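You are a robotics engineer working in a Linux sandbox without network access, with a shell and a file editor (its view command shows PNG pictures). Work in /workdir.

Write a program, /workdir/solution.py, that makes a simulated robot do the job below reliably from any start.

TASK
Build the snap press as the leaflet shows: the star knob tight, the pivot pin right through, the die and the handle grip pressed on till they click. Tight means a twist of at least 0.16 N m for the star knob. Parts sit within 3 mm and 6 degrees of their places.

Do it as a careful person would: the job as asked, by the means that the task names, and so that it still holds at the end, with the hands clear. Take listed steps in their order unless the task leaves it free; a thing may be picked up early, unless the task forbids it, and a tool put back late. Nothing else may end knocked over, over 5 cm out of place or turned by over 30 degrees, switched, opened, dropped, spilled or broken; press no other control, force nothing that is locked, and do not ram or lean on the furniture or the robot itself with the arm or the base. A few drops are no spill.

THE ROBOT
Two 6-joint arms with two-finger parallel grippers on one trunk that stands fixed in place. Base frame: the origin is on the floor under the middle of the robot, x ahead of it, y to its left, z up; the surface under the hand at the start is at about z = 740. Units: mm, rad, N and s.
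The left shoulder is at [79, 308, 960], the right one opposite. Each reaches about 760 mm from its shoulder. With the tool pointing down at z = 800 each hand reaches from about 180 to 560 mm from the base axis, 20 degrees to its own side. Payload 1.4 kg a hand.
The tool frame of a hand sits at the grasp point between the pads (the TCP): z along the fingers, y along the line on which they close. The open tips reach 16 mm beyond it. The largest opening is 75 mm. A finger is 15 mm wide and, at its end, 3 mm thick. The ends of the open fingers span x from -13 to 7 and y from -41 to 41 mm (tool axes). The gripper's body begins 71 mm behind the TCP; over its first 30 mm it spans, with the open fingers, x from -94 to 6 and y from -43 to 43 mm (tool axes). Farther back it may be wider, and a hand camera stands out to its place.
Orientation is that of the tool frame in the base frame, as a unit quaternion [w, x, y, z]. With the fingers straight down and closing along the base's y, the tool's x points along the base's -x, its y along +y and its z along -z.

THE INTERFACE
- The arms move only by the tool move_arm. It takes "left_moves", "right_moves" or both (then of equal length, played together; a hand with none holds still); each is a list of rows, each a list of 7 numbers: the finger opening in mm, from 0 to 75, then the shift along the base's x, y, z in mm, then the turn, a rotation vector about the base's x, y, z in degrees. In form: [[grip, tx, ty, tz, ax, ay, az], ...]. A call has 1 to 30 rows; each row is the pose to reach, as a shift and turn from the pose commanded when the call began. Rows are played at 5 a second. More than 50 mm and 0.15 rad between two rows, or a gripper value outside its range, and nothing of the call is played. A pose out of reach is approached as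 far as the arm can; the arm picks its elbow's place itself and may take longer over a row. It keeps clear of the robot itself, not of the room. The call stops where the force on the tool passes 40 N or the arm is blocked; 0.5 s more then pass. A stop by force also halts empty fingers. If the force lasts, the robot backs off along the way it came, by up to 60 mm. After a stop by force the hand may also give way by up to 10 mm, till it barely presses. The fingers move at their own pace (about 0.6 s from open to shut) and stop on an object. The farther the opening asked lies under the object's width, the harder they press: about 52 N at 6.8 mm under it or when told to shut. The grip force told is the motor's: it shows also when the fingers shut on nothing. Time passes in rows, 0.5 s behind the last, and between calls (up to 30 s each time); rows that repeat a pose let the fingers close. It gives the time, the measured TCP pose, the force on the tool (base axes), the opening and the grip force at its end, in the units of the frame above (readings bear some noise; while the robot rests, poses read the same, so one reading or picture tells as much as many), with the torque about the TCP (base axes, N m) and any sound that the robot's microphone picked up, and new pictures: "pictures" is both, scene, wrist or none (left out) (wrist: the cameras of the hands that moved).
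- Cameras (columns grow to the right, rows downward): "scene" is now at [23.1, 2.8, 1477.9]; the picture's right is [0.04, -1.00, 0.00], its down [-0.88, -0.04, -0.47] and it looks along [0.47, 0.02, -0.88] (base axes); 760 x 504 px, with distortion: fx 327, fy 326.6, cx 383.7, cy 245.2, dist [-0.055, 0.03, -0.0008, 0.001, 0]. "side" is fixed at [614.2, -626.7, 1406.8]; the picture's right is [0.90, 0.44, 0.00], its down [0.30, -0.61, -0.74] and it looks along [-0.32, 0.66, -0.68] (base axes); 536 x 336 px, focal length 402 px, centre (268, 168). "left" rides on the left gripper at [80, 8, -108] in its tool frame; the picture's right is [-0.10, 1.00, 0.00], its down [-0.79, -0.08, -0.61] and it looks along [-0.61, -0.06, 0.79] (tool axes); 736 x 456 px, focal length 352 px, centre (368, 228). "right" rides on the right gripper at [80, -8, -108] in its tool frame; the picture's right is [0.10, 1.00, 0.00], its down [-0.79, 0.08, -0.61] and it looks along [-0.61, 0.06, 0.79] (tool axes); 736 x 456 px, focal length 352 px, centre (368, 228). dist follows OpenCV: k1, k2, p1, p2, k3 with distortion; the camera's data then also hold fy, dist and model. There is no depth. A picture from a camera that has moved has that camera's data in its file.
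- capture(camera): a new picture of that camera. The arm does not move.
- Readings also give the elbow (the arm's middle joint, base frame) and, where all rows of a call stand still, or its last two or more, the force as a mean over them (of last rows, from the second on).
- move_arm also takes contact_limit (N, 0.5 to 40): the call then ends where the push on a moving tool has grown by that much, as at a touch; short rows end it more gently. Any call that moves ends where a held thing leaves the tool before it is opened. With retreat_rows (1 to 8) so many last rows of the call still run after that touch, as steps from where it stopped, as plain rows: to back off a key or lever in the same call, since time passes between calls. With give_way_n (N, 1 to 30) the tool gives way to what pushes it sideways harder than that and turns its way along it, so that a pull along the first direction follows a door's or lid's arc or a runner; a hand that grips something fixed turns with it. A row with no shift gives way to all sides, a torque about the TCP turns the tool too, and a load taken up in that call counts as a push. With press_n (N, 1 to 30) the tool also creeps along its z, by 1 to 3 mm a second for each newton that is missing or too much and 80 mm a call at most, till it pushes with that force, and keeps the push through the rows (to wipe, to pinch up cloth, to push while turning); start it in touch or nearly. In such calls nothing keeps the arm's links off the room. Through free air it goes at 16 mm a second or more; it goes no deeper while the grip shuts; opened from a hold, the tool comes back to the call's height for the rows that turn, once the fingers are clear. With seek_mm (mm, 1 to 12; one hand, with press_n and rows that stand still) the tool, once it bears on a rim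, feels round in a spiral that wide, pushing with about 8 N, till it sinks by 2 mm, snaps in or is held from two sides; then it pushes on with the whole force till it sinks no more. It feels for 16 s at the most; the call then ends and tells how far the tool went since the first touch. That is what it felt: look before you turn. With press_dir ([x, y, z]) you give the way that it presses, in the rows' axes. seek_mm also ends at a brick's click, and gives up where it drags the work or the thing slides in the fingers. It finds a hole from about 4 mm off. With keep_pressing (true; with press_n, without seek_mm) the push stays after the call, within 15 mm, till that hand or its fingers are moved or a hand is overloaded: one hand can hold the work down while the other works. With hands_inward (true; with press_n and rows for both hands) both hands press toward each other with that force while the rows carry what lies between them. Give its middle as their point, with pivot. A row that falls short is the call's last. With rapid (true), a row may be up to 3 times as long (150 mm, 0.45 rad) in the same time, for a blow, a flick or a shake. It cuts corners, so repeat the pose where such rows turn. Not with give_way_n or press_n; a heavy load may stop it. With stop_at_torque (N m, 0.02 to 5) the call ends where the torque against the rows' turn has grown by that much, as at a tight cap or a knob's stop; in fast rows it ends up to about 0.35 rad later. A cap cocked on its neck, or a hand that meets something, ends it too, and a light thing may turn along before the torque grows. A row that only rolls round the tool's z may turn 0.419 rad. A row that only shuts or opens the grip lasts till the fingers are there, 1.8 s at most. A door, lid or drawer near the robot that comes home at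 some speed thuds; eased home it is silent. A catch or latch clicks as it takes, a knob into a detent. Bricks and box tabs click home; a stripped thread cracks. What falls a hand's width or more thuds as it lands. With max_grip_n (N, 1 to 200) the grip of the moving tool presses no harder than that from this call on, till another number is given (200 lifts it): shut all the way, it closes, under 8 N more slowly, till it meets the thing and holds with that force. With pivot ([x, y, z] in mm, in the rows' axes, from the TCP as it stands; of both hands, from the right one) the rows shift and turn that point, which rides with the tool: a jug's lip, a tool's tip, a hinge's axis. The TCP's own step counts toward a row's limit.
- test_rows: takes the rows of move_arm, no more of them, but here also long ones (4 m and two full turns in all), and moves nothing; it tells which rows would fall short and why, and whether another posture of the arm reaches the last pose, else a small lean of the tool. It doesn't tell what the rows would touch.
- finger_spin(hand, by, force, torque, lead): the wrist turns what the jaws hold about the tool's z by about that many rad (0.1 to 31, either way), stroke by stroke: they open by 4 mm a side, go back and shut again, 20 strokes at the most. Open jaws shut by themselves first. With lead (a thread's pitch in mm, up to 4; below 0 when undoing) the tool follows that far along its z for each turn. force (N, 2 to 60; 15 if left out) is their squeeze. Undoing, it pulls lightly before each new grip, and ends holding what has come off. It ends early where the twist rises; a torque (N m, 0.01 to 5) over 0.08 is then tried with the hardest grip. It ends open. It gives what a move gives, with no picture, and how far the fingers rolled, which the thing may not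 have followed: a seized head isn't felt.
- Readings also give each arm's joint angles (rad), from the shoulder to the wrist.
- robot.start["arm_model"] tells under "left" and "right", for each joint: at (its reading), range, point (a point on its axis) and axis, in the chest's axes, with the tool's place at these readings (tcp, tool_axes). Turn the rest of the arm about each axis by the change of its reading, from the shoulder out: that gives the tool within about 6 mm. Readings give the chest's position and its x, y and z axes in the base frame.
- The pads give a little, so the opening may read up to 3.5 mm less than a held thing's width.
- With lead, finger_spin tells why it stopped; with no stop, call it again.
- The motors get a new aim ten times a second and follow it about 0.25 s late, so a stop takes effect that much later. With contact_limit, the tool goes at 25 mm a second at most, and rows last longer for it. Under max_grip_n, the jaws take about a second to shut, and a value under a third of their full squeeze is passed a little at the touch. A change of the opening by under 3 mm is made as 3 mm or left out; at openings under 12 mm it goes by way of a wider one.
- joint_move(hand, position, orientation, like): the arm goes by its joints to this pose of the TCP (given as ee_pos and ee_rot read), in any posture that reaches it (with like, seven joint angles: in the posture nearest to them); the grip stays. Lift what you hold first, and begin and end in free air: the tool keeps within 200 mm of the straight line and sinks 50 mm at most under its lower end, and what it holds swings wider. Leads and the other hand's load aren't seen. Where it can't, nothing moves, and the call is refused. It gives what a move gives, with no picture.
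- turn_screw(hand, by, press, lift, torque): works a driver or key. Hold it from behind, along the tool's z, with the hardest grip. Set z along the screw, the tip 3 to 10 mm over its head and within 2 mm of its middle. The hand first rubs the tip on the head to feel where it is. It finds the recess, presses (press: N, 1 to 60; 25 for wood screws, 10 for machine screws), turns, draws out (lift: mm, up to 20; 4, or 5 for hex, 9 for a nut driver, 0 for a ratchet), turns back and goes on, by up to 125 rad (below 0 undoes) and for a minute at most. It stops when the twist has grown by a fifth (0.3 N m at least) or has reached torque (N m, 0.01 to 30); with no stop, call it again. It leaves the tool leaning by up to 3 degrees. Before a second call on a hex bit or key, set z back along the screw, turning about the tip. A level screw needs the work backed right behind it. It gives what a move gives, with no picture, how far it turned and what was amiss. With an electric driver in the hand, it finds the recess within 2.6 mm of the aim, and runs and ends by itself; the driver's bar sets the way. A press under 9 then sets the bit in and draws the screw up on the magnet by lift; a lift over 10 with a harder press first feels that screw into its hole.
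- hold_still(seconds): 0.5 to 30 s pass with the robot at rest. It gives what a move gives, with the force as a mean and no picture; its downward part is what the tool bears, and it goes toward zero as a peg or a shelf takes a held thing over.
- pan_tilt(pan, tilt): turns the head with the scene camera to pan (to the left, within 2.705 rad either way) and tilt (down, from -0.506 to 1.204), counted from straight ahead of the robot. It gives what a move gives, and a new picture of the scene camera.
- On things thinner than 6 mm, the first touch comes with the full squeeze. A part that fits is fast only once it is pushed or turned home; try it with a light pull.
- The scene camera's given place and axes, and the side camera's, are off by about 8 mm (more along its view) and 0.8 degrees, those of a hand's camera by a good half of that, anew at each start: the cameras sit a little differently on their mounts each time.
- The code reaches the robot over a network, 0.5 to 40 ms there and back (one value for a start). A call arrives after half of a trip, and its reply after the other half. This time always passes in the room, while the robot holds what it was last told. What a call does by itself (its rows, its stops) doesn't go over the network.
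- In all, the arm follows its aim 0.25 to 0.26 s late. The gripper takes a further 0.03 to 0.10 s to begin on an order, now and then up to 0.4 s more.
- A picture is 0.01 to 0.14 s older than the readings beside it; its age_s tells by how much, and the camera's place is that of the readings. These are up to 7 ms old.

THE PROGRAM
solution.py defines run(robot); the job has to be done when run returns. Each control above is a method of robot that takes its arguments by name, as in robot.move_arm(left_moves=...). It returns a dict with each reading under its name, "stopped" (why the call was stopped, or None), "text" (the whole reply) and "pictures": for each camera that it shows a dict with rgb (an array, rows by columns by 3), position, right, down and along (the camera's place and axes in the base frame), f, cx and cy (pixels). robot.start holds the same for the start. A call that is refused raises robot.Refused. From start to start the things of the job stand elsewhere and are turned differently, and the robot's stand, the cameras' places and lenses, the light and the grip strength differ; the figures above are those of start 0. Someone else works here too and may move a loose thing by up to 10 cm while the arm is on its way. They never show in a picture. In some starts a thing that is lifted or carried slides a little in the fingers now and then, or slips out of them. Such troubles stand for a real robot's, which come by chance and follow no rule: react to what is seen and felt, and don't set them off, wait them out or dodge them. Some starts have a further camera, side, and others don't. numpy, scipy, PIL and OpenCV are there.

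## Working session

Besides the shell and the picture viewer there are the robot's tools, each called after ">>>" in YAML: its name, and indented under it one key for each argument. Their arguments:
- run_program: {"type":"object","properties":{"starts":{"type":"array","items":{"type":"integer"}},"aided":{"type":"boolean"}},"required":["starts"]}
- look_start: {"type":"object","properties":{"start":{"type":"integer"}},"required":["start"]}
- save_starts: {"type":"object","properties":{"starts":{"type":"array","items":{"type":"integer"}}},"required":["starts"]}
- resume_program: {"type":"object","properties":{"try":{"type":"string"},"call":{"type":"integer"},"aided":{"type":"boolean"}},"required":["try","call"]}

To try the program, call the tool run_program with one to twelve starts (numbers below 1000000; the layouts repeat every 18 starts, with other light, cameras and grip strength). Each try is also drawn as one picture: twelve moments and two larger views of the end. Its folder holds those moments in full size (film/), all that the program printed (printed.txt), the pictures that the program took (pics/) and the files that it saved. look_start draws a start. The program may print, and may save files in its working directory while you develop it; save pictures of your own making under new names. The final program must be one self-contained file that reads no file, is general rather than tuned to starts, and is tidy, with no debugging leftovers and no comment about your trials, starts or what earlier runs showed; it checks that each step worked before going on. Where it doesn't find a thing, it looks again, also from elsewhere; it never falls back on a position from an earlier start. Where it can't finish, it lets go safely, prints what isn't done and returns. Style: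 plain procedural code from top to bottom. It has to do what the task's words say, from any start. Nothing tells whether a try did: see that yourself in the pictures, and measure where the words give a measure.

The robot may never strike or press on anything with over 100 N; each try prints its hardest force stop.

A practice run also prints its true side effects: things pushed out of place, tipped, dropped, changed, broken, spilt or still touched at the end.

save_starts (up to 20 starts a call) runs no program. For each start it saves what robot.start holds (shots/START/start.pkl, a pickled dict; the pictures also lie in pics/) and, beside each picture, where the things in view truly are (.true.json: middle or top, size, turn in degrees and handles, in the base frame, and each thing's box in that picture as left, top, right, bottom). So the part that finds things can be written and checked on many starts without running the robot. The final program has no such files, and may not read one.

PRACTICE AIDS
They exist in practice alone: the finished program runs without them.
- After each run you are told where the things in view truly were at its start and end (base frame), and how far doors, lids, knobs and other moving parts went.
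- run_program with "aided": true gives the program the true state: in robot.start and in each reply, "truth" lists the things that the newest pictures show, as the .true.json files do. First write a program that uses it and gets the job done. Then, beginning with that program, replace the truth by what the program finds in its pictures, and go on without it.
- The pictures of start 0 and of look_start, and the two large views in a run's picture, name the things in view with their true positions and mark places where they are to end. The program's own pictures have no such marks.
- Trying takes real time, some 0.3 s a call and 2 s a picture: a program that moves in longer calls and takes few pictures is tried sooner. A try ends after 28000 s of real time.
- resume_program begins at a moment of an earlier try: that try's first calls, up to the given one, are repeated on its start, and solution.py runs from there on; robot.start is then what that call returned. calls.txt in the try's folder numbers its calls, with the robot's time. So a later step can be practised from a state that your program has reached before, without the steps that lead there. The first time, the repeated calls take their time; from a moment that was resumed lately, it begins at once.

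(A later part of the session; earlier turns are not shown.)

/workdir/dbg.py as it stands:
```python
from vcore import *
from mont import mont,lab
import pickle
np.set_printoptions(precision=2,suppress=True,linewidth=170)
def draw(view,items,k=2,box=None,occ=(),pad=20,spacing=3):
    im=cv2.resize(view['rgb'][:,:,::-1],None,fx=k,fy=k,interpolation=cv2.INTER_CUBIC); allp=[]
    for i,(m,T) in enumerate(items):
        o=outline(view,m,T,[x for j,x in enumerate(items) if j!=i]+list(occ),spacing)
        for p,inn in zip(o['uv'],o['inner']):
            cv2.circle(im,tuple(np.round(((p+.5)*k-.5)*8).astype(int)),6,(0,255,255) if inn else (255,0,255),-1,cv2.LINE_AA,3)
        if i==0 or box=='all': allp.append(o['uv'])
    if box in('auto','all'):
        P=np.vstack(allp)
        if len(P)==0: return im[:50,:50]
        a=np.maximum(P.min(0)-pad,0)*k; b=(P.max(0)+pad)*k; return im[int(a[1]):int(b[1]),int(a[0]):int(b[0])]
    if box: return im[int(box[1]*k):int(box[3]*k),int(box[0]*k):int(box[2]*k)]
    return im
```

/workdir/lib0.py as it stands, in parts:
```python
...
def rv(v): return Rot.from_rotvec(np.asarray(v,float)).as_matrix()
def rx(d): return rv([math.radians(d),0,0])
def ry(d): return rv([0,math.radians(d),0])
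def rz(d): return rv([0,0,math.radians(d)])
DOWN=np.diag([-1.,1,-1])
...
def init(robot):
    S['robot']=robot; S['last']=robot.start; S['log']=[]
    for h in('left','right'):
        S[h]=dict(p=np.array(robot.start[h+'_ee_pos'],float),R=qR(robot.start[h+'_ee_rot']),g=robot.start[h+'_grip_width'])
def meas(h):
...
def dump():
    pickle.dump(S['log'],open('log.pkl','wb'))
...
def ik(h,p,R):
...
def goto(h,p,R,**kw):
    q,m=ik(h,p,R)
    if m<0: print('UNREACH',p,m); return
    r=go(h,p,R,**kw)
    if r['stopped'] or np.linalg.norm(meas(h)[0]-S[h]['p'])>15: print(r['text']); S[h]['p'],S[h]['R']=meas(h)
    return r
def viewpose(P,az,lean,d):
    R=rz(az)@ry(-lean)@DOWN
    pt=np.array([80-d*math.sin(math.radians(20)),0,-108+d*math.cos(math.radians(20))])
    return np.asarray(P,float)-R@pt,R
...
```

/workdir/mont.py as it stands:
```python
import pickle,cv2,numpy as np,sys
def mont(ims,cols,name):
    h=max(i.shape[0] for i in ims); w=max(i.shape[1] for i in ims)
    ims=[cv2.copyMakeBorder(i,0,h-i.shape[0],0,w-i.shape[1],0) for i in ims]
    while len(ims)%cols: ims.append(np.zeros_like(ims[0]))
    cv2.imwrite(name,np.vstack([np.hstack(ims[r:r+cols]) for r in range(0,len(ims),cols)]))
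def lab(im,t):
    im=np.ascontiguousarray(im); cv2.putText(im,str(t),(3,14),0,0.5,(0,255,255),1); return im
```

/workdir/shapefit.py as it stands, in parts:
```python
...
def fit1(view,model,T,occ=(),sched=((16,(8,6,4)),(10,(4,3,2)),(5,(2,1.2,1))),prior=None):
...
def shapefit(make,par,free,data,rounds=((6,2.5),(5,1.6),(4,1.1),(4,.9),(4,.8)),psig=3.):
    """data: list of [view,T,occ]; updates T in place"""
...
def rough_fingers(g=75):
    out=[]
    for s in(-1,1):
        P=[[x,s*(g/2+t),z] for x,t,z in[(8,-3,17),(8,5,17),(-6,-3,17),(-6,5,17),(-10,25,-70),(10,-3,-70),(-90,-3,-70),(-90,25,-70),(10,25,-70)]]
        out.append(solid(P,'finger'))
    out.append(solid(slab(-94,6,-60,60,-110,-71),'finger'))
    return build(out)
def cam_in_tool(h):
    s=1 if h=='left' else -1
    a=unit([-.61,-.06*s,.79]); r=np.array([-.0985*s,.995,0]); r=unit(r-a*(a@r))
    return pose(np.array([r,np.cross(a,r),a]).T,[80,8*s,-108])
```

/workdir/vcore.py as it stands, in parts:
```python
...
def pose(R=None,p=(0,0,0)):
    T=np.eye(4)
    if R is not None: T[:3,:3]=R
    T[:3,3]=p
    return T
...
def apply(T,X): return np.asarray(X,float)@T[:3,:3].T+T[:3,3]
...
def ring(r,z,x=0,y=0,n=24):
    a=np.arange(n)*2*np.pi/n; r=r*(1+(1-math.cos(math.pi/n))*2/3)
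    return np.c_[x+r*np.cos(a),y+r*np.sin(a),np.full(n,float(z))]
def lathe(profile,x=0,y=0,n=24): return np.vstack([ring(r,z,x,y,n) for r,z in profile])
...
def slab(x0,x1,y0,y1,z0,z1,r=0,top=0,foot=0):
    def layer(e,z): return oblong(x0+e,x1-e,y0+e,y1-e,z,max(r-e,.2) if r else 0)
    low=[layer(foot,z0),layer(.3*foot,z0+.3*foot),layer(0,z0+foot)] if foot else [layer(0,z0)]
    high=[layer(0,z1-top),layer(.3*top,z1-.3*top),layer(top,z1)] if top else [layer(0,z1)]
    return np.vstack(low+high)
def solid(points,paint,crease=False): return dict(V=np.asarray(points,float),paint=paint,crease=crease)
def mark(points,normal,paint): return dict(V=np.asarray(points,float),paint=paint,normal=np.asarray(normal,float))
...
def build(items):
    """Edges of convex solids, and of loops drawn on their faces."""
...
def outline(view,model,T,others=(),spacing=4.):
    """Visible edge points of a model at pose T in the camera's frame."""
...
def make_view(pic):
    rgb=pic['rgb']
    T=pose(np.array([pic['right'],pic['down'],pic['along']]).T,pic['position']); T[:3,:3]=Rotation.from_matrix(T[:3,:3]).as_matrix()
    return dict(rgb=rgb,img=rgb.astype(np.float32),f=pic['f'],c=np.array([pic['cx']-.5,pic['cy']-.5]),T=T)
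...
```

View /workdir/v/b.png

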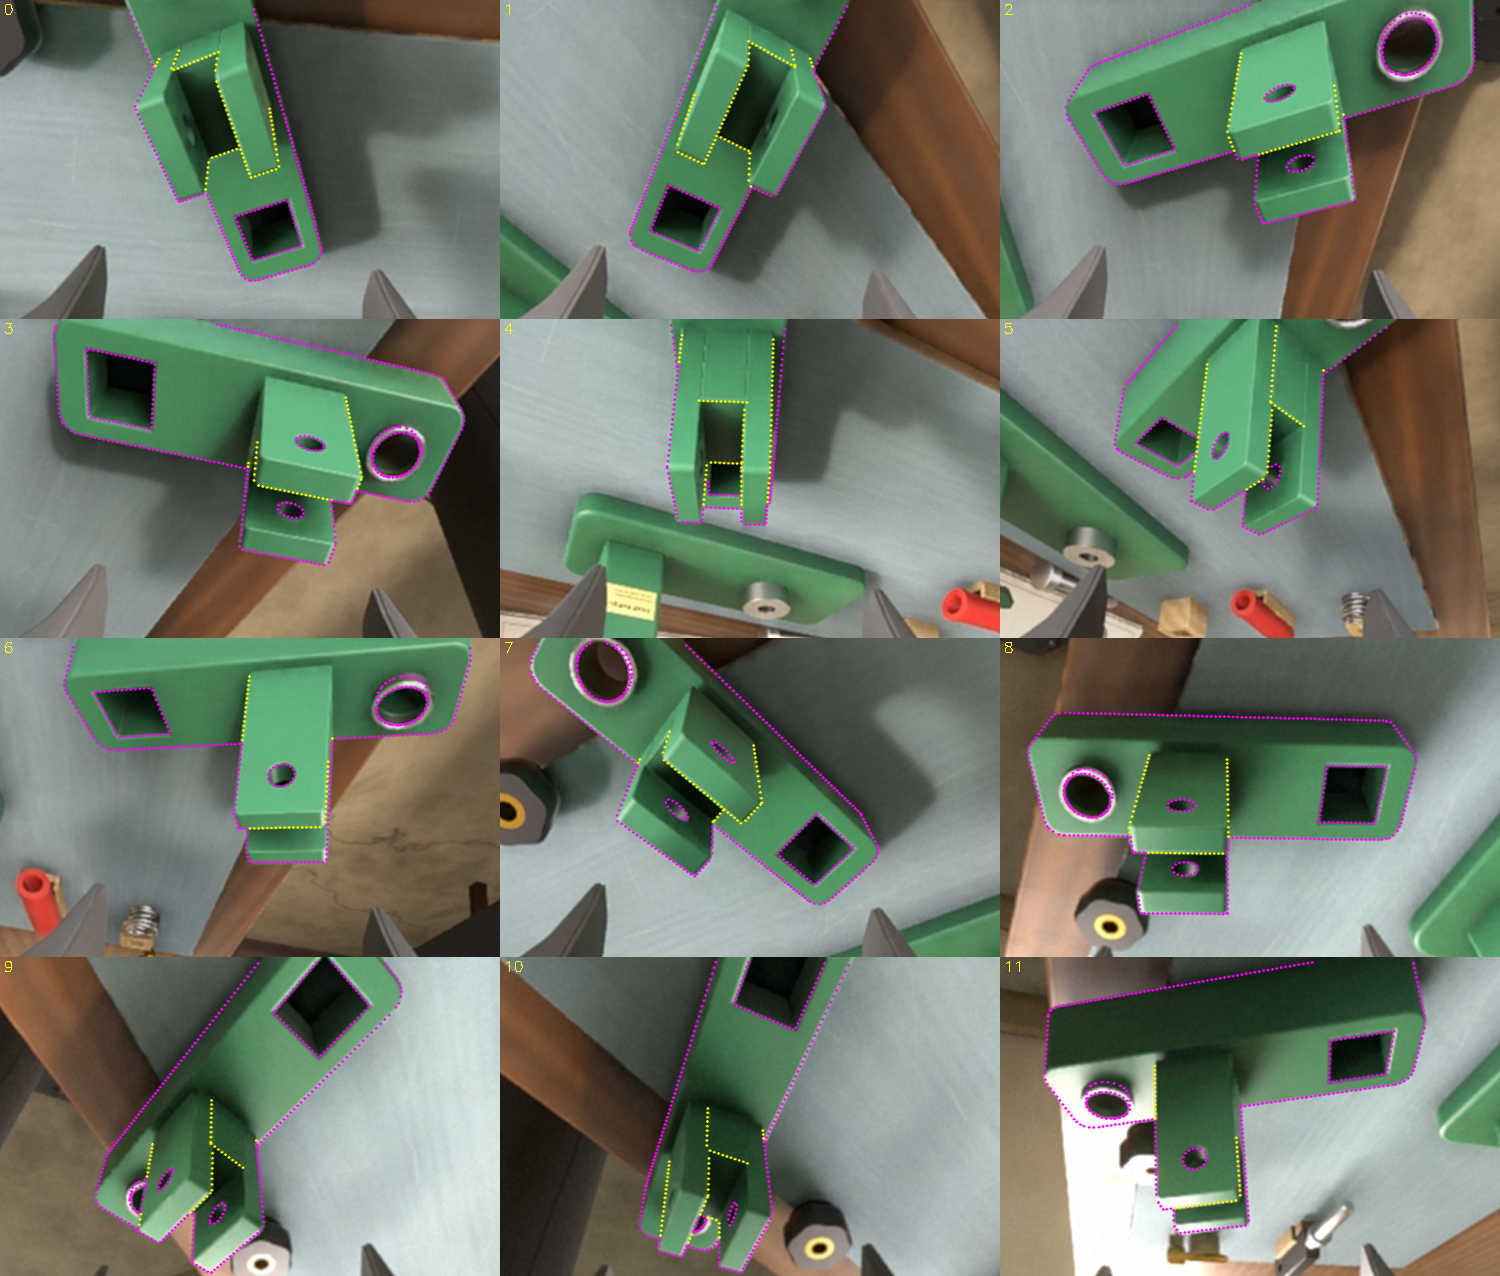

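```bash
cd /workdir; cat > f_small.py <<'E'
from shapefit import *
import sys
def pin(p): return [solid(lathe([(p['rt'],0),(p['r'],p['zt']),(p['r'],p['zh'])],n=16),'brass'),solid(lathe([(p['rh'],p['zh']),(p['rh'],49.2),(p['rh']-.8,50)]),'brass')]
PIN=dict(rt=1.5,r=3.6,zt=4,zh=36,rh=7.5)
def die(p): return [solid(lathe([(p['rt'],0),(p['r'],p['zt']),(p['r'],p['zh'])],n=16),'brass'),solid(lathe([(11,p['zh']),(11,24-p['c']),(11-p['c'],24)]),'brass')]
DIE=dict(rt=3,r=5.2,zt=3,zh=11,c=1)
def ram(p): return [solid(lathe([(p['rt'],0),(p['r'],p['zt']),(p['r'],p['zh'])]),'steel'),solid(lathe([(p['rh'],p['zh']),(p['rh'],90-p['c']),(p['rh']-p['c'],90)]),'steel')]
RAM=dict(rt=5,r=8,zt=5,zh=80,rh=14.5,c=1)
def grip(p): return [solid(lathe([(p['r0'],0),(p['r0'],p['z0']),(p['r1'],p['z1'])]),'red'),solid(lathe([(p['r1'],p['z1']),(p['r2'],p['z2']),(p['r3'],p['z3']),(p['r4'],100)]),'red'),mark(ring(p['rb'],0),[0,0,-1],'dark')]
GRIP=dict(r0=11.4,z0=6,r1=10.4,z1=12,r2=11.3,z2=50,r3=11.5,z3=92,r4=7,rb=6)
def spring(p): return [solid(lathe([(p['r']-1,0),(p['r'],1.2),(p['r'],18.8),(p['r']-1,20)]),'steel'),mark(ring(p['ri'],19),[0,0,1],'dark')]
SPRING=dict(r=14,ri=11.3)
def hexa(a,b,z):
    t=np.radians((np.arange(6)[:,None]*60+[-7,7]).ravel()); return np.c_[a*np.cos(t),a*np.sin(t),np.full(12,z)]
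def knob(p): return [solid(np.vstack([hexa(p['r0'],0,p['z0']),hexa(p['r'],0,p['z1']),hexa(p['r'],0,p['z2']),hexa(p['r3'],0,23)]),'black'),solid(lathe([(p['rc'],0),(p['rc'],p['z0'])]),'black'),mark(ring(p['rb'],23),[0,0,1],'brass'),mark(ring(p['ri'],23,n=16),[0,0,1],'dark')]
KNOB=dict(r0=16,z0=6,r=17,z1=8,z2=20,r3=16,rc=14,rb=7,ri=4)
def lever(p):
    # x: thickness, y: length from the hole, z: up
    S=np.array([[0,0,1],[1,0,0],[0,1,0.]])
    Y=np.array([[1,0,0],[0,0,1],[0,1,0.]])
    o=[solid(slab(p['y0'],p['y1'],-12,12,-p['w'],p['w'],p['r'])@S.T,'black'),
       solid(lathe([(p['rn'],p['y1']),(p['rn'],p['c0'])],n=16)@Y,'steel'),
       solid(lathe([(p['rc'],p['c0']),(p['rc'],p['c1'])])@Y,'steel'),
       solid(lathe([(p['rs'],p['c1']),(p['rs'],p['y0']+134-p['zt']),(p['rt'],p['y0']+134)],n=16)@Y,'steel')]
    for s in(-1,1):
        o.append(mark(ring(p['hr'],s*p['w'],0,p['hz'],16)@S.T,[s,0,0],'any'))
    return o
LEVER=dict(y0=-13,y1=60,w=6,r=4,rn=5.5,c0=72,c1=77,rc=9,rs=5.2,zt=4,rt=3.5,hr=4.1,hz=0)
def search(v,m,T,occ,reach=48):
    o=outline(v,m,T,occ,4); best=[]
    c=apply(T,m['V'].mean(0))
    for dx in range(-reach,reach+1,8):
        for dy in range(-reach,reach+1,8):
            T1=pose(rot([-dy/352,dx/352,0]))@T
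            T2,s,H=fit1(v,m,T1,occ,((7,(4,2.5,1.5)),),np.diag(1/np.array([3,3,3,.03,.03,.03])**2)); best.append((s,T2))
    return max(best,key=lambda x:x[0])[1]
if __name__=='__main__':
    L=pickle.load(open('runs/005_start12/log.pkl','rb')); F=rough_fingers(); ims=[]
    for name,mk,P,W in [('pin',pin,PIN,pose(ry(-90),[375,-230,767])),('die',die,DIE,pose(None,[340,373,749])),('spring',spring,SPRING,pose(None,[351,276,749])),
        ('knob',knob,KNOB,pose(rz(38),[299,-93,749])),('grip',grip,GRIP,pose(rx(-90),[435,220,766])),('lever',lever,LEVER,pose(None,[430,-241,769])),('ram',ram,RAM,pose(rz(-2)@rx(85),[586,182,751])@pose(None,[0,0,-45]))]:
        m=build(mk(P)); data=[]
        for i,l in enumerate(L):
            if l[0]!=name or i==10: continue
            h=l[1]; v=make_view(l[2]['pictures'][h]); occ=[(F,inv(cam_in_tool(h)))]
            T=search(v,m,inv(v['T'])@W,occ,32); T,s,H=fit1(v,m,T,occ,((8,(4,3,2)),(5,(2,1.2,1)))); data.append([v,T,occ])
        print(name); P=shapefit(mk,P,list(P),data,psig=1.5); m=build(mk(P))
        for v,T,occ in data:
            im=draw(v,[(m,T)],3,'auto',occ,10); k=min(250/im.shape[0],300/im.shape[1]); ims.append(cv2.resize(im,None,fx=k,fy=k,interpolation=cv2.INTER_AREA))
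    mont(ims,5,'v/a.png')
E
time python3 f_small.py
```

```text
pin
rt=1.80(0.29) r=3.81(0.04) zt=3.45(0.40) zh=36.73(0.19) rh=8.07(0.07)
[0.61 0.69 0.58 0.73 0.55]
die
rt=2.84(0.35) r=5.82(0.24) zt=4.37(0.57) zh=11.23(0.38) c=-0.23(0.20)
[0.58 0.69 0.65]
spring
r=13.81(0.15) ri=12.21(0.15)
[0.55 0.46 0.42 0.56]
knob
r0=16.00(1.50) z0=6.00(1.50) r=17.03(0.32) z1=5.98(0.44) z2=19.76(0.76) r3=15.57(0.32) rc=13.24(0.56) rb=7.08(0.15) ri=4.04(0.11)
[0.62 0.57]
grip
r0=11.68(0.12) z0=5.69(1.19) r1=11.09(0.10) z1=12.16(0.72) r2=11.95(0.08) z2=51.08(1.38) r3=11.71(0.11) z3=92.67(0.30) r4=7.69(0.21) rb=4.90(0.28)
[0.75 0.78 0.8  0.7 ]
lever
y0=-13.59(0.17) y1=58.55(0.22) w=5.72(0.09) r=4.07(0.27) rn=5.44(0.07) c0=70.58(0.25) c1=75.64(0.24) rc=8.96(0.09) rs=5.45(0.04) zt=2.94(0.45) rt=3.71(0.35) hr=4.18(0.09) hz=0.07(0.21)
[0.63 0.59 0.64 0.6  0.66]
ram
rt=5.82(0.38) r=8.42(0.10) zt=4.55(0.79) zh=79.59(0.84) rh=14.62(0.23) c=2.19(0.89)
[0.62]
real	0m6.195s
user	0m6.359s
sys	0m0.084s
```

View /workdir/v/a.png

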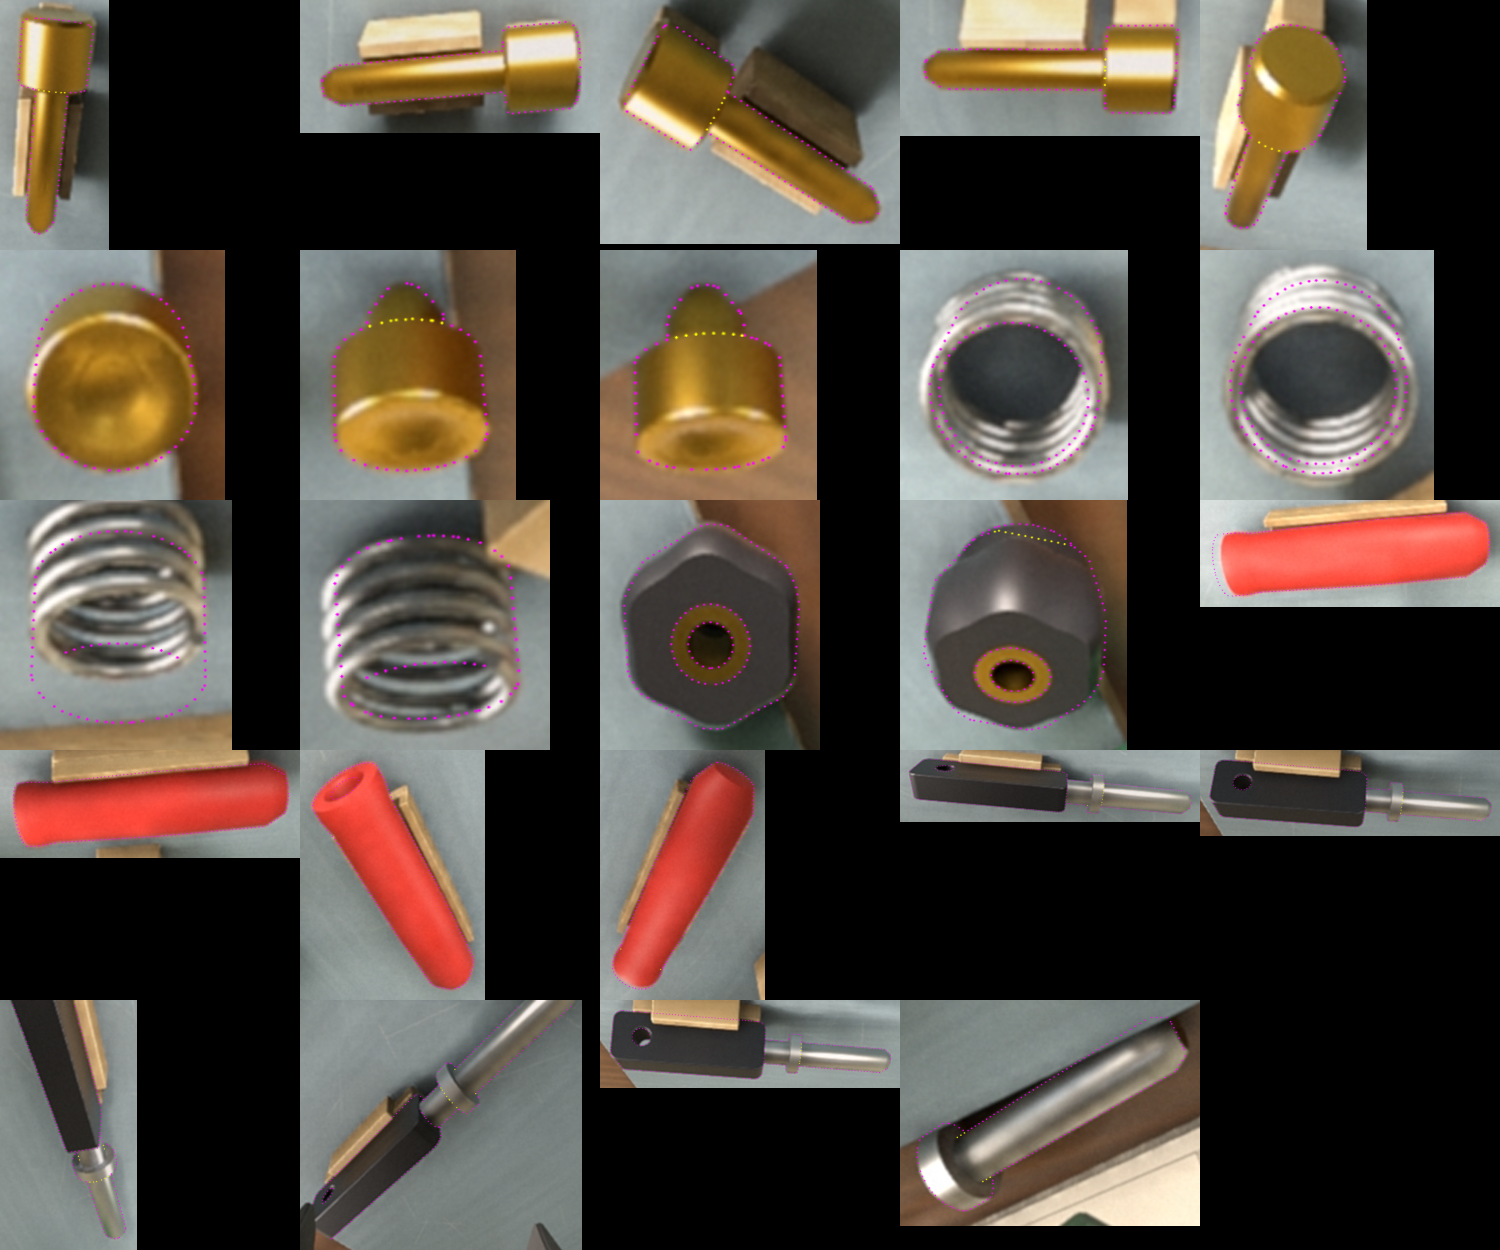

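```bash
cd /workdir
sed -i "s/^        print(h,'cmd'.*$/        if r['stopped'] or S.get('verbose'): print(h,'cmd',c['p'].round(1),'err',(pm-c['p']).round(1),'F',r[h+'_contact_force'],r['stopped'])/" lib0.py
cat > body.py <<'E'
def snap(h,name):
    r=S['robot'].capture(camera=h); S['log'].append((name,h,r,{k:v for k,v in S['last'].items() if k!='pictures'},{a:dict(S[a]) for a in('left','right')}))
def run(robot):
    init(robot)
    T={t['name']:t for t in robot.start['truth']} if isinstance(robot.start['truth'],list) else None
    B=np.array(T['snap press work board']['centre'])+[50,0,30]
    rng=np.random.default_rng(int(B[0]+B[1]))
    home={'left':([230,470,970],rz(45)@ry(-5)@DOWN),'right':([230,-470,970],rz(-45)@ry(-5)@DOWN)}
    for h in home: goto(h,*home[h])
    for tilt in(0.9,1.1):
        r=robot.pan_tilt(pan=0.05,tilt=tilt); S['log'].append(('scene','scene',r,None,None))
    for h,s in(('left',1),('right',-1)):
        n=0
        while n<22:
            az=rng.uniform(-130,40)*s; lean=rng.uniform(-15,45); d=rng.uniform(200,420)
            p,R=viewpose(B+[0,rng.uniform(-130,200)*s,0],az,lean,d); R=R@rx(rng.uniform(-20,20))
            cam=p+R@[80,0,-108]
            if p[2]<915 or cam[2]<940 or p[0]>B[0]+40 or p[1]*s<-80 or ik(h,p,R)[1]<.08: continue
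            p0,R0=S[h]['p'],S[h]['R']; w=Rot.from_matrix(R@R0.T).as_rotvec()
            if min(ik(h,p0+(p-p0)*t,rv(w*t)@R0)[1] for t in np.linspace(0,1,12))<.03: continue
            g=[75,75,50,30,15,0][n%6]
            goto(h,p,R,g=g,hold=2); snap(h,'cal'); n+=1
            if n%5==0:
                for k in range(2):
                    goto(h,p+rng.normal(0,2,3),R,hold=2); snap(h,'small')
        goto(h,[300,250*s,960],ry(-10)@DOWN,g=75)
        goto(h,*home[h])
    dump()
E
cat lib0.py body.py > solution.py
```

```text
(no output)
```

>>> run_program:
  starts: [3,4,7,14]
  aided: true

```text
start 3: the program ran to its end; ended at 143 s after 128 calls; force stops 0; side effects: none; picture: runs/006_start3/film.png
truly, at the start (base frame, mm): press head middle [521.0, -291.0, 792.0], turned -90.0 degrees; return spring middle [305.0, 113.0, 759.0], turned -7.0 degrees; press ram middle [299.0, 50.0, 794.0], turned -144.0 degrees; press lever middle [430.0, -237.0, 769.0], turned 76.0 degrees; pivot pin middle [350.0, -280.0, 767.0], turned -90.0 degrees; lower die middle [366.0, 316.0, 761.0], turned -179.0 degrees; star knob middle [264.0, -138.0, 756.0], turned -76.0 degrees; handle grip middle [435.0, 220.0, 766.0], turned 177.0 degrees; snap press work board middle [435.0, 0.0, 759.0], turned -90.0 degrees; snap press base middle [485.0, 2.0, 814.0], turned -90.0 degrees
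truly, at the end (base frame, mm): press head middle [521.0, -291.0, 792.0], turned -90.0 degrees; return spring middle [305.0, 113.0, 759.0], turned -7.0 degrees; press ram middle [299.0, 50.0, 794.0], turned -144.0 degrees; press lever middle [430.0, -237.0, 769.0], turned 76.0 degrees; pivot pin middle [350.0, -280.0, 767.0], turned -90.0 degrees; lower die middle [366.0, 316.0, 761.0], turned -179.0 degrees; star knob middle [264.0, -138.0, 756.0], turned -76.0 degrees; handle grip middle [435.0, 220.0, 766.0], turned 177.0 degrees; coiled strap middle [361.0, 581.0, 749.0], turned 90.0 degrees; folded orange pouch middle [460.0, 565.0, 749.0], turned -96.0 degrees; pink mailer right inner wall middle [410.0, 706.0, 741.0], turned to 0.0 degrees (shut 90.0, open 0.0); pink mailer right wall top middle [410.0, 740.0, 741.0], turned to 0.0 degrees (shut 90.0, open 0.0); pink mailer right front ear middle [324.0, 783.0, 741.0], turned to -0.0 degrees (shut 90.0, open 0.0); pink mailer right outer wall middle [410.0, 773.0, 741.0], turned to -0.0 degrees (shut 90.0, open 0.0); folded green pouch middle [560.0, 600.0, 749.0], turned -86.0 degrees
truly, parts that move: pink mailer right inner wall turns from 90 (shut) to 0 (open) degrees: 0 at the start, 0 to 0 on the way, 0 at the end; pink mailer right wall top turns from 90 (shut) to 0 (open) degrees: 0 at the start, 0 to 0 on the way, 0 at the end; pink mailer right front ear turns from 90 (shut) to 0 (open) degrees: -0 at the start, -0 to -0 on the way, -0 at the end; pink mailer right outer wall turns from 90 (shut) to 0 (open) degrees: -0 at the start, -0 to -0 on the way, -0 at the end

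start 4: the program ran to its end; ended at 139 s after 128 calls; force stops 0; side effects: none; picture: runs/006_start4/film.png
truly, at the start (base frame, mm): press head middle [572.0, -143.0, 792.0], turned -99.0 degrees; return spring middle [303.0, 2.0, 759.0], turned -112.0 degrees; press ram middle [519.0, 298.0, 794.0], turned -19.0 degrees; press lever middle [430.0, -237.0, 769.0], turned 71.0 degrees; pivot pin middle [350.0, -280.0, 767.0], turned -90.0 degrees; lower die middle [362.0, 314.0, 761.0], turned -107.0 degrees; star knob middle [381.0, -223.0, 760.0], turned -46.0 degrees; handle grip middle [435.0, 220.0, 766.0], turned 177.0 degrees; snap press work board middle [435.0, 0.0, 759.0], turned -90.0 degrees; snap press base middle [485.0, 2.0, 814.0], turned -90.0 degrees
truly, at the end (base frame, mm): press head middle [572.0, -143.0, 792.0], turned -99.0 degrees; return spring middle [303.0, 2.0, 759.0], turned -112.0 degrees; press ram middle [519.0, 298.0, 794.0], turned -19.0 degrees; press lever middle [430.0, -237.0, 769.0], turned 71.0 degrees; pivot pin middle [350.0, -280.0, 767.0], turned -90.0 degrees; lower die middle [362.0, 314.0, 761.0], turned -107.0 degrees; star knob middle [381.0, -223.0, 760.0], turned -46.0 degrees; handle grip middle [435.0, 220.0, 766.0], turned 177.0 degrees; coiled strap middle [361.0, 581.0, 749.0], turned 90.0 degrees; folded orange pouch middle [460.0, 565.0, 749.0], turned -96.0 degrees; pink mailer right inner wall middle [410.0, 706.0, 741.0], turned to 0.0 degrees (shut 90.0, open 0.0); pink mailer right wall top middle [410.0, 740.0, 741.0], turned to 0.0 degrees (shut 90.0, open 0.0); pink mailer right front ear middle [324.0, 783.0, 741.0], turned to -0.0 degrees (shut 90.0, open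 0.0); folded green pouch middle [560.0, 600.0, 749.0], turned -86.0 degrees; pink mailer right outer wall middle [410.0, 773.0, 741.0], turned to -0.0 degrees (shut 90.0, open 0.0)
truly, parts that move: pink mailer right front ear turns from 90 (shut) to 0 (open) degrees: -0 at the start, -0 to -0 on the way, -0 at the end; pink mailer right inner wall turns from 90 (shut) to 0 (open) degrees: 0 at the start, 0 to 0 on the way, 0 at the end; pink mailer right wall top turns from 90 (shut) to 0 (open) degrees: 0 at the start, 0 to 0 on the way, 0 at the end; pink mailer right outer wall turns from 90 (shut) to 0 (open) degrees: -0 at the start, -0 to -0 on the way, -0 at the end

start 7: the program crashed; ended at 0 s after 1 calls; force stops 0; side effects: none; picture: runs/006_start7/film.png
truly, at the start (base frame, mm): press head middle [563.0, -268.0, 792.0], turned -53.0 degrees; return spring middle [358.0, 97.0, 759.0], turned 57.0 degrees; press ram middle [385.0, 177.0, 794.0], turned -143.0 degrees; press lever middle [430.0, -187.0, 769.0], turned 72.0 degrees; pivot pin middle [350.0, -230.0, 767.0], turned -90.0 degrees; lower die middle [278.0, 357.0, 752.0], turned -162.0 degrees; star knob middle [277.0, -205.0, 751.0], turned -124.0 degrees; handle grip middle [435.0, 270.0, 766.0], turned 178.0 degrees; coiled strap middle [360.0, 631.0, 749.0], turned 90.0 degrees; folded orange pouch middle [460.0, 615.0, 749.0], turned -96.0 degrees; snap press base middle [485.0, 53.0, 814.0], turned -90.0 degrees; snap press work board middle [435.0, 50.0, 759.0], turned -90.0 degrees; folded green pouch middle [560.0, 650.0, 749.0], turned -86.0 degrees; pink mailer right inner wall middle [410.0, 757.0, 741.0], turned to 0.0 degrees (shut 90.0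, open 0.0)
truly, at the end (base frame, mm): press head middle [563.0, -268.0, 792.0], turned -53.0 degrees; return spring middle [358.0, 97.0, 759.0], turned 57.0 degrees; press ram middle [385.0, 177.0, 794.0], turned -143.0 degrees; press lever middle [430.0, -187.0, 769.0], turned 72.0 degrees; pivot pin middle [350.0, -230.0, 767.0], turned -90.0 degrees; lower die middle [278.0, 357.0, 752.0], turned -162.0 degrees; star knob middle [277.0, -205.0, 751.0], turned -124.0 degrees; handle grip middle [435.0, 270.0, 766.0], turned 178.0 degrees; coiled strap middle [360.0, 631.0, 749.0], turned 90.0 degrees; folded orange pouch middle [460.0, 615.0, 749.0], turned -96.0 degrees; snap press base middle [485.0, 53.0, 814.0], turned -90.0 degrees; snap press work board middle [435.0, 50.0, 759.0], turned -90.0 degrees; folded green pouch middle [560.0, 650.0, 749.0], turned -86.0 degrees; pink mailer right inner wall middle [410.0, 757.0, 741.0], turned to 0.0 degrees (shut 90.0, open 0.0)
truly, parts that move: pink mailer right inner wall turns from 90 (shut) to 0 (open) degrees: 0 at the start, 0 to 0 on the way, 0 at the end
Traceback (most recent call last):
  File "solution.py", line 81, in run
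    for h in home: goto(h,*home[h])
                   ~~~~^^^^^^^^^^^^
  File "solution.py", line 55, in goto
    r=go(h,p,R,**kw)
  File "solution.py", line 27, in go
    r=S['robot'].move_arm(**{h+'_moves':[[float(x) for x in a] for a in rows]},**kw)
Refused: 75.2 is not a number from 0 to 75

start 14: the program crashed; ended at 0 s after 1 calls; force stops 0; side effects: none; picture: runs/006_start14/film.png
truly, at the start (base frame, mm): press head middle [446.0, -198.0, 792.0], turned 103.0 degrees; return spring middle [514.0, 152.0, 759.0], turned -79.0 degrees; press ram middle [337.0, 385.0, 785.0], turned -48.0 degrees; press lever middle [380.0, -237.0, 769.0], turned 74.0 degrees; pivot pin middle [300.0, -280.0, 767.0], turned -90.0 degrees; lower die middle [239.0, 241.0, 752.0], turned -34.0 degrees; star knob middle [355.0, -129.0, 760.0], turned -61.0 degrees; handle grip middle [385.0, 220.0, 766.0], turned 177.0 degrees; snap press work board middle [385.0, 0.0, 759.0], turned -90.0 degrees; snap press base middle [435.0, 2.0, 814.0], turned -90.0 degrees; snap press leaflet middle [712.0, -44.0, 873.0], turned -105.0 degrees
truly, at the end (base frame, mm): press head middle [446.0, -198.0, 792.0], turned 103.0 degrees; return spring middle [514.0, 152.0, 759.0], turned -79.0 degrees; press ram middle [337.0, 385.0, 785.0], turned -48.0 degrees; press lever middle [380.0, -237.0, 769.0], turned 74.0 degrees; pivot pin middle [300.0, -280.0, 767.0], turned -90.0 degrees; lower die middle [239.0, 241.0, 752.0], turned -34.0 degrees; star knob middle [355.0, -129.0, 760.0], turned -61.0 degrees; handle grip middle [385.0, 220.0, 766.0], turned 177.0 degrees; snap press work board middle [385.0, 0.0, 759.0], turned -90.0 degrees; snap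 press base middle [435.0, 2.0, 814.0], turned -90.0 degrees; snap press leaflet middle [712.0, -44.0, 873.0], turned -105.0 degrees
Traceback (most recent call last):
  File "solution.py", line 81, in run
    for h in home: goto(h,*home[h])
                   ~~~~^^^^^^^^^^^^
  File "solution.py", line 55, in goto
    r=go(h,p,R,**kw)
  File "solution.py", line 27, in go
    r=S['robot'].move_arm(**{h+'_moves':[[float(x) for x in a] for a in rows]},**kw)
Refused: 75.1 is not a number from 0 to 75
```

```bash
cd /workdir; ls runs; df -h . | tail -1
```

```text
002_start1
003_start11
004_start11
005_start12
006_start14
006_start3
006_start4
006_start7
/dev/vda        252G  1.9G   80G   3% /
```

```bash
cd /workdir; sed -i "s/g=robot.start\[h+'_grip_width'\])/g=75.)/" lib0.py
python3 - <<'E'
s=open('/workdir/body.py').read()
s=s.replace("    dump()\n","""    for az,lean,g in((0,0,75),(-45,0,75),(-90,0,75),(-90,0,30),(45,0,40),(0,-30,40),(80,0,0),(80,0,60)):
        goto('left',[330,120,950],rz(az)@ry(-lean)@DOWN,g=g,hold=3)
        p,R=viewpose([335,120,975],90,55,215)
        goto('right',p,R,hold=2); snap('right','other'); snap('left','own')
    dump()
""")
open('/workdir/body.py','w').write(s)
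E
cat lib0.py body.py > solution.py
```

```text
(no output)
```

>>> run_program:
  starts: [7,14]
  aided: true

```text
start 7: the program ran to its end; ended at 174 s after 159 calls; force stops 0; side effects: none; picture: runs/007_start7/film.png
truly, at the start (base frame, mm): press head middle [563.0, -268.0, 792.0], turned -53.0 degrees; return spring middle [358.0, 97.0, 759.0], turned 57.0 degrees; press ram middle [385.0, 177.0, 794.0], turned -143.0 degrees; press lever middle [430.0, -187.0, 769.0], turned 72.0 degrees; pivot pin middle [350.0, -230.0, 767.0], turned -90.0 degrees; lower die middle [278.0, 357.0, 752.0], turned -162.0 degrees; star knob middle [277.0, -205.0, 751.0], turned -124.0 degrees; handle grip middle [435.0, 270.0, 766.0], turned 178.0 degrees; coiled strap middle [360.0, 631.0, 749.0], turned 90.0 degrees; folded orange pouch middle [460.0, 615.0, 749.0], turned -96.0 degrees; snap press base middle [485.0, 53.0, 814.0], turned -90.0 degrees; snap press work board middle [435.0, 50.0, 759.0], turned -90.0 degrees; folded green pouch middle [560.0, 650.0, 749.0], turned -86.0 degrees; pink mailer right inner wall middle [410.0, 757.0, 741.0], turned to 0.0 degrees (shut 90.0, open 0.0)
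truly, at the end (base frame, mm): press head middle [563.0, -268.0, 792.0], turned -53.0 degrees; return spring middle [358.0, 97.0, 759.0], turned 57.0 degrees; press ram middle [385.0, 177.0, 794.0], turned -143.0 degrees; press lever middle [430.0, -187.0, 769.0], turned 72.0 degrees; pivot pin middle [350.0, -230.0, 767.0], turned -90.0 degrees; lower die middle [278.0, 357.0, 752.0], turned -162.0 degrees; star knob middle [277.0, -205.0, 751.0], turned -124.0 degrees; handle grip middle [435.0, 270.0, 766.0], turned 178.0 degrees; snap press work board middle [435.0, 50.0, 759.0], turned -90.0 degrees; snap press base middle [485.0, 53.0, 814.0], turned -90.0 degrees; snap press leaflet middle [724.0, 110.0, 873.0], turned -97.0 degrees
truly, parts that move: pink mailer right inner wall turns from 90 (shut) to 0 (open) degrees: 0 at the start, 0 to 0 on the way, 0 at the end; pink mailer right wall top turns from 90 (shut) to 0 (open) degrees: 0 at the start, 0 to 0 on the way, 0 at the end; pink mailer right front ear turns from 90 (shut) to 0 (open) degrees: -0 at the start, -0 to -0 on the way, -0 at the end
orce: [-6.89, 1.86, 0.88]
left_moment: [-0.4, -1.17, -0.84]
left_grip_width: 40.4
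left_grasp_force: 0.0
left_joint angles: [0.475, 0.105, 0.0, 1.833, 1.299, 1.562, 1.937]
left_elbow: [102.1, 278.0, 1223.1]
right_ee_pos: [354.2, 44.3, 1036.7]
right_ee_rot: [0.353, -0.618, 0.634, 0.303]
right_contact_force: [8.9, -2.3, 0.0]
right_mean force: [9.01, -2.65, 0.29]
right_moment: [0.27, 0.46, 0.02]
right_grip_width: 74.0
right_grasp_force: 0.1
right_joint angles: [0.691, 0.154, 0.0, 1.665, 0.527, 0.946, -0.583]
right_elbow: [105.9, -262.0, 1221.2]
right joints allow a turn about the tool's z of: [2.793, -1.396]
chest position: [0.1, -0.0, 959.9]
chest axes: [[1.0, 0.0, 0.0], [0.0, 1.0, 0.0], [0.0, 0.0, 1.0]]
head pan, tilt: [0.052, 1.098]
t: 170.8
left_ee_pos: [313.6, 126.4, 946.5]
left_ee_rot: [-0.011, -0.632, 0.775, 0.021]
left_contact_force: [-10.0, 2.8, -0.9]
left_mean force: [-11.89, 3.85, -1.46]
left_moment: [-0.25, -1.22, -0.84]
left_grip_width: 0.0
left_grasp_force: 38.3
left_joint angles: [0.459, 0.131, 0.0, 1.817, 1.241, 1.567, 1.827]
left_elbow: [109.0, 276.0, 1222.1]
right_ee_pos: [353.6, 43.7, 1036.1]
right_ee_rot: [0.351, -0.618, 0.635, 0.303]
right_contact_force: [9.4, -2.3, 1.6]
right_mean force: [9.57, -2.14, 1.15]
right_moment: [0.18, 0.59, 0.02]
right_grip_width: 74.0
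right_grasp_force: 0.1
right_joint angles: [0.691, 0.152, 0.0, 1.667, 0.531, 0.946, -0.583]
right_elbow: [105.9, -262.0, 1221.2]
left joints allow a turn about the tool's z of: [2.094, 0.0]
chest position: [0.1, -0.0, 959.9]
chest axes: [[1.0, 0.0, 0.0], [0.0, 1.0, 0.0], [0.0, 0.0, 1.0]]
head pan, tilt: [0.052, 1.098]
t: 173.2
left_ee_pos: [314.9, 126.7, 947.3]
left_ee_rot: [-0.008, -0.62, 0.784, 0.026]
left_contact_force: [-13.6, 5.9, -0.9]
left_mean force: [-14.61, 6.84, -1.61]
left_moment: [-0.66, -1.67, -1.29]
left_grip_width: 60.4
left_grasp_force: 0.0
left_joint angles: [0.463, 0.145, 0.0, 1.798, 1.253, 1.58, 1.803]
left_elbow: [112.0, 273.9, 1220.9]
right_ee_pos: [348.9, 45.0, 1034.7]
right_ee_rot: [0.345, -0.621, 0.631, 0.312]
right_contact_force: [13.1, -5.4, 0.3]
right_mean force: [13.44, -5.07, 1.15]
right_moment: [0.46, 0.82, 0.18]
right_grip_width: 73.6
right_grasp_force: 0.1
right_joint angles: [0.695, 0.154, 0.0, 1.669, 0.538, 0.925, -0.588]
right_elbow: [107.0, -261.1, 1221.0]
left joints allow a turn about the tool's z of: [2.094, 0.0]
chest position: [0.1, -0.0, 959.9]
chest axes: [[1.0, 0.0, 0.0], [0.0, 1.0, 0.0], [0.0, 0.0, 1.0]]
head pan, tilt: [0.052, 1.098]

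start 14: the program ran to its end; ended at 172 s after 159 calls; force stops 0; side effects: none; picture: runs/007_start14/film.png
truly, at the start (base frame, mm): press head middle [446.0, -198.0, 792.0], turned 103.0 degrees; return spring middle [514.0, 152.0, 759.0], turned -79.0 degrees; press ram middle [337.0, 385.0, 785.0], turned -48.0 degrees; press lever middle [380.0, -237.0, 769.0], turned 74.0 degrees; pivot pin middle [300.0, -280.0, 767.0], turned -90.0 degrees; lower die middle [239.0, 241.0, 752.0], turned -34.0 degrees; star knob middle [355.0, -129.0, 760.0], turned -61.0 degrees; handle grip middle [385.0, 220.0, 766.0], turned 177.0 degrees; snap press work board middle [385.0, 0.0, 759.0], turned -90.0 degrees; snap press base middle [435.0, 2.0, 814.0], turned -90.0 degrees; snap press leaflet middle [712.0, -44.0, 873.0], turned -105.0 degrees
truly, at the end (base frame, mm): press head middle [446.0, -198.0, 792.0], turned 103.0 degrees; return spring middle [514.0, 152.0, 759.0], turned -79.0 degrees; press ram middle [337.0, 385.0, 785.0], turned -48.0 degrees; press lever middle [380.0, -237.0, 769.0], turned 74.0 degrees; pivot pin middle [300.0, -280.0, 767.0], turned -90.0 degrees; lower die middle [239.0, 241.0, 752.0], turned -34.0 degrees; star knob middle [355.0, -129.0, 760.0], turned -61.0 degrees; handle grip middle [385.0, 220.0, 766.0], turned 177.0 degrees; snap press work board middle [385.0, 0.0, 759.0], turned -90.0 degrees; snap press base middle [435.0, 2.0, 814.0], turned -90.0 degrees; snap press leaflet middle [712.0, -44.0, 873.0], turned -105.0 degrees
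truly, parts that move: pink mailer right inner wall turns from 90 (shut) to 0 (open) degrees: 0 at the start, 0 to 0 on the way, 0 at the end; pink mailer right wall top turns from 90 (shut) to 0 (open) degrees: 0 at the start, 0 to 0 on the way, 0 at the end; pink mailer right front ear turns from 90 (shut) to 0 (open) degrees: -0 at the start, -0 to -0 on the way, -0 at the end; pink mailer right outer wall turns from 90 (shut) to 0 (open) degrees: -0 at the start, -0 to -0 on the way, -0 at the end; pink mailer right back ear turns from 90 (shut) to 0 (open) degrees: 0 at the start, 0 to 0 on the way, 0 at the end
12.56, 1.01]
left_moment: [-1.35, -1.35, -1.13]
left_grip_width: 0.0
left_grasp_force: 43.0
left_joint angles: [0.452, 0.138, 0.0, 1.808, 1.285, 1.593, 1.791]
left_elbow: [110.0, 276.1, 1222.1]
right_ee_pos: [348.5, 39.2, 1027.1]
right_ee_rot: [0.33, -0.621, 0.643, 0.302]
right_contact_force: [10.8, -12.4, -0.3]
right_mean force: [11.99, -13.45, -0.88]
right_moment: [0.34, 0.42, 0.41]
right_grip_width: 74.0
right_grasp_force: 0.0
right_joint angles: [0.691, 0.162, 0.0, 1.663, 0.576, 0.946, -0.595]
right_elbow: [108.1, -260.0, 1220.8]
right joints allow a turn about the tool's z of: [2.618, -1.396]
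chest position: [-0.1, -0.0, 959.8]
chest axes: [[1.0, 0.0, 0.0], [0.0, 1.0, 0.0], [0.0, 0.0, 1.0]]
head pan, tilt: [0.052, 1.1]
t: 171.0
left_ee_pos: [311.7, 133.7, 946.1]
left_ee_rot: [-0.005, -0.618, 0.785, 0.036]
left_contact_force: [-14.6, 14.9, 0.9]
left_mean force: [-15.23, 15.93, 0.23]
left_moment: [-1.88, -1.73, -1.47]
left_grip_width: 59.9
left_grasp_force: 0.1
left_joint angles: [0.454, 0.138, 0.0, 1.808, 1.264, 1.593, 1.789]
left_elbow: [110.9, 275.0, 1221.0]
right_ee_pos: [349.0, 39.3, 1027.4]
right_ee_rot: [0.33, -0.621, 0.643, 0.303]
right_contact_force: [13.6, -14.0, -0.5]
right_mean force: [13.32, -14.66, -0.5]
right_moment: [0.62, 0.64, 0.65]
right_grip_width: 73.7
right_grasp_force: 0.1
right_joint angles: [0.691, 0.162, 0.0, 1.663, 0.574, 0.948, -0.593]
right_elbow: [108.1, -260.0, 1220.8]
left joints allow a turn about the tool's z of: [1.92, 0.0]
chest position: [-0.1, -0.0, 959.8]
chest axes: [[1.0, 0.0, 0.0], [0.0, 1.0, 0.0], [0.0, 0.0, 1.0]]
head pan, tilt: [0.052, 1.1]
t: 172.1
left_ee_pos: [311.7, 133.8, 946.1]
left_ee_rot: [-0.004, -0.618, 0.786, 0.037]
left_contact_force: [-14.9, 16.9, 0.8]
left_mean force: [-14.77, 15.98, 1.0]
left_moment: [-2.08, -1.8, -1.49]
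left_grip_width: 59.9
left_grasp_force: 0.0
left_joint angles: [0.454, 0.138, 0.0, 1.808, 1.264, 1.593, 1.787]
left_elbow: [110.9, 275.0, 1221.0]
right_ee_pos: [348.0, 40.1, 1027.8]
right_ee_rot: [0.33, -0.621, 0.642, 0.304]
right_contact_force: [13.7, -16.8, -2.0]
right_mean force: [14.42, -16.28, -1.28]
right_moment: [0.64, 0.57, 0.64]
right_grip_width: 73.7
right_grasp_force: 0.1
right_joint angles: [0.693, 0.162, 0.0, 1.663, 0.572, 0.944, -0.593]
right_elbow: [108.1, -260.0, 1220.8]
right joints allow a turn about the tool's z of: [2.618, -1.571]
chest position: [-0.1, -0.0, 959.8]
chest axes: [[1.0, 0.0, 0.0], [0.0, 1.0, 0.0], [0.0, 0.0, 1.0]]
head pan, tilt: [0.052, 1.1]
```

```bash
cd /workdir; python3 -c "
from mont import *
L=pickle.load(open('runs/007_start14/log.pkl','rb'))
def im(i): return L[i][2]['pictures'][L[i][1]]['rgb'][:,:,::-1]
mont([lab(im(i)[0:456,118:618][::-1,::-1],i) for i,l in enumerate(L) if l[0]=='other'],3,'v/a.png')
mont([lab(im(i)[120:456],(i,L[i][3][L[i][1]+'_grip_width'])) for i in (3,4,5,6,9,38)],2,'v/b.png')
"
```

```text
(no output)
```

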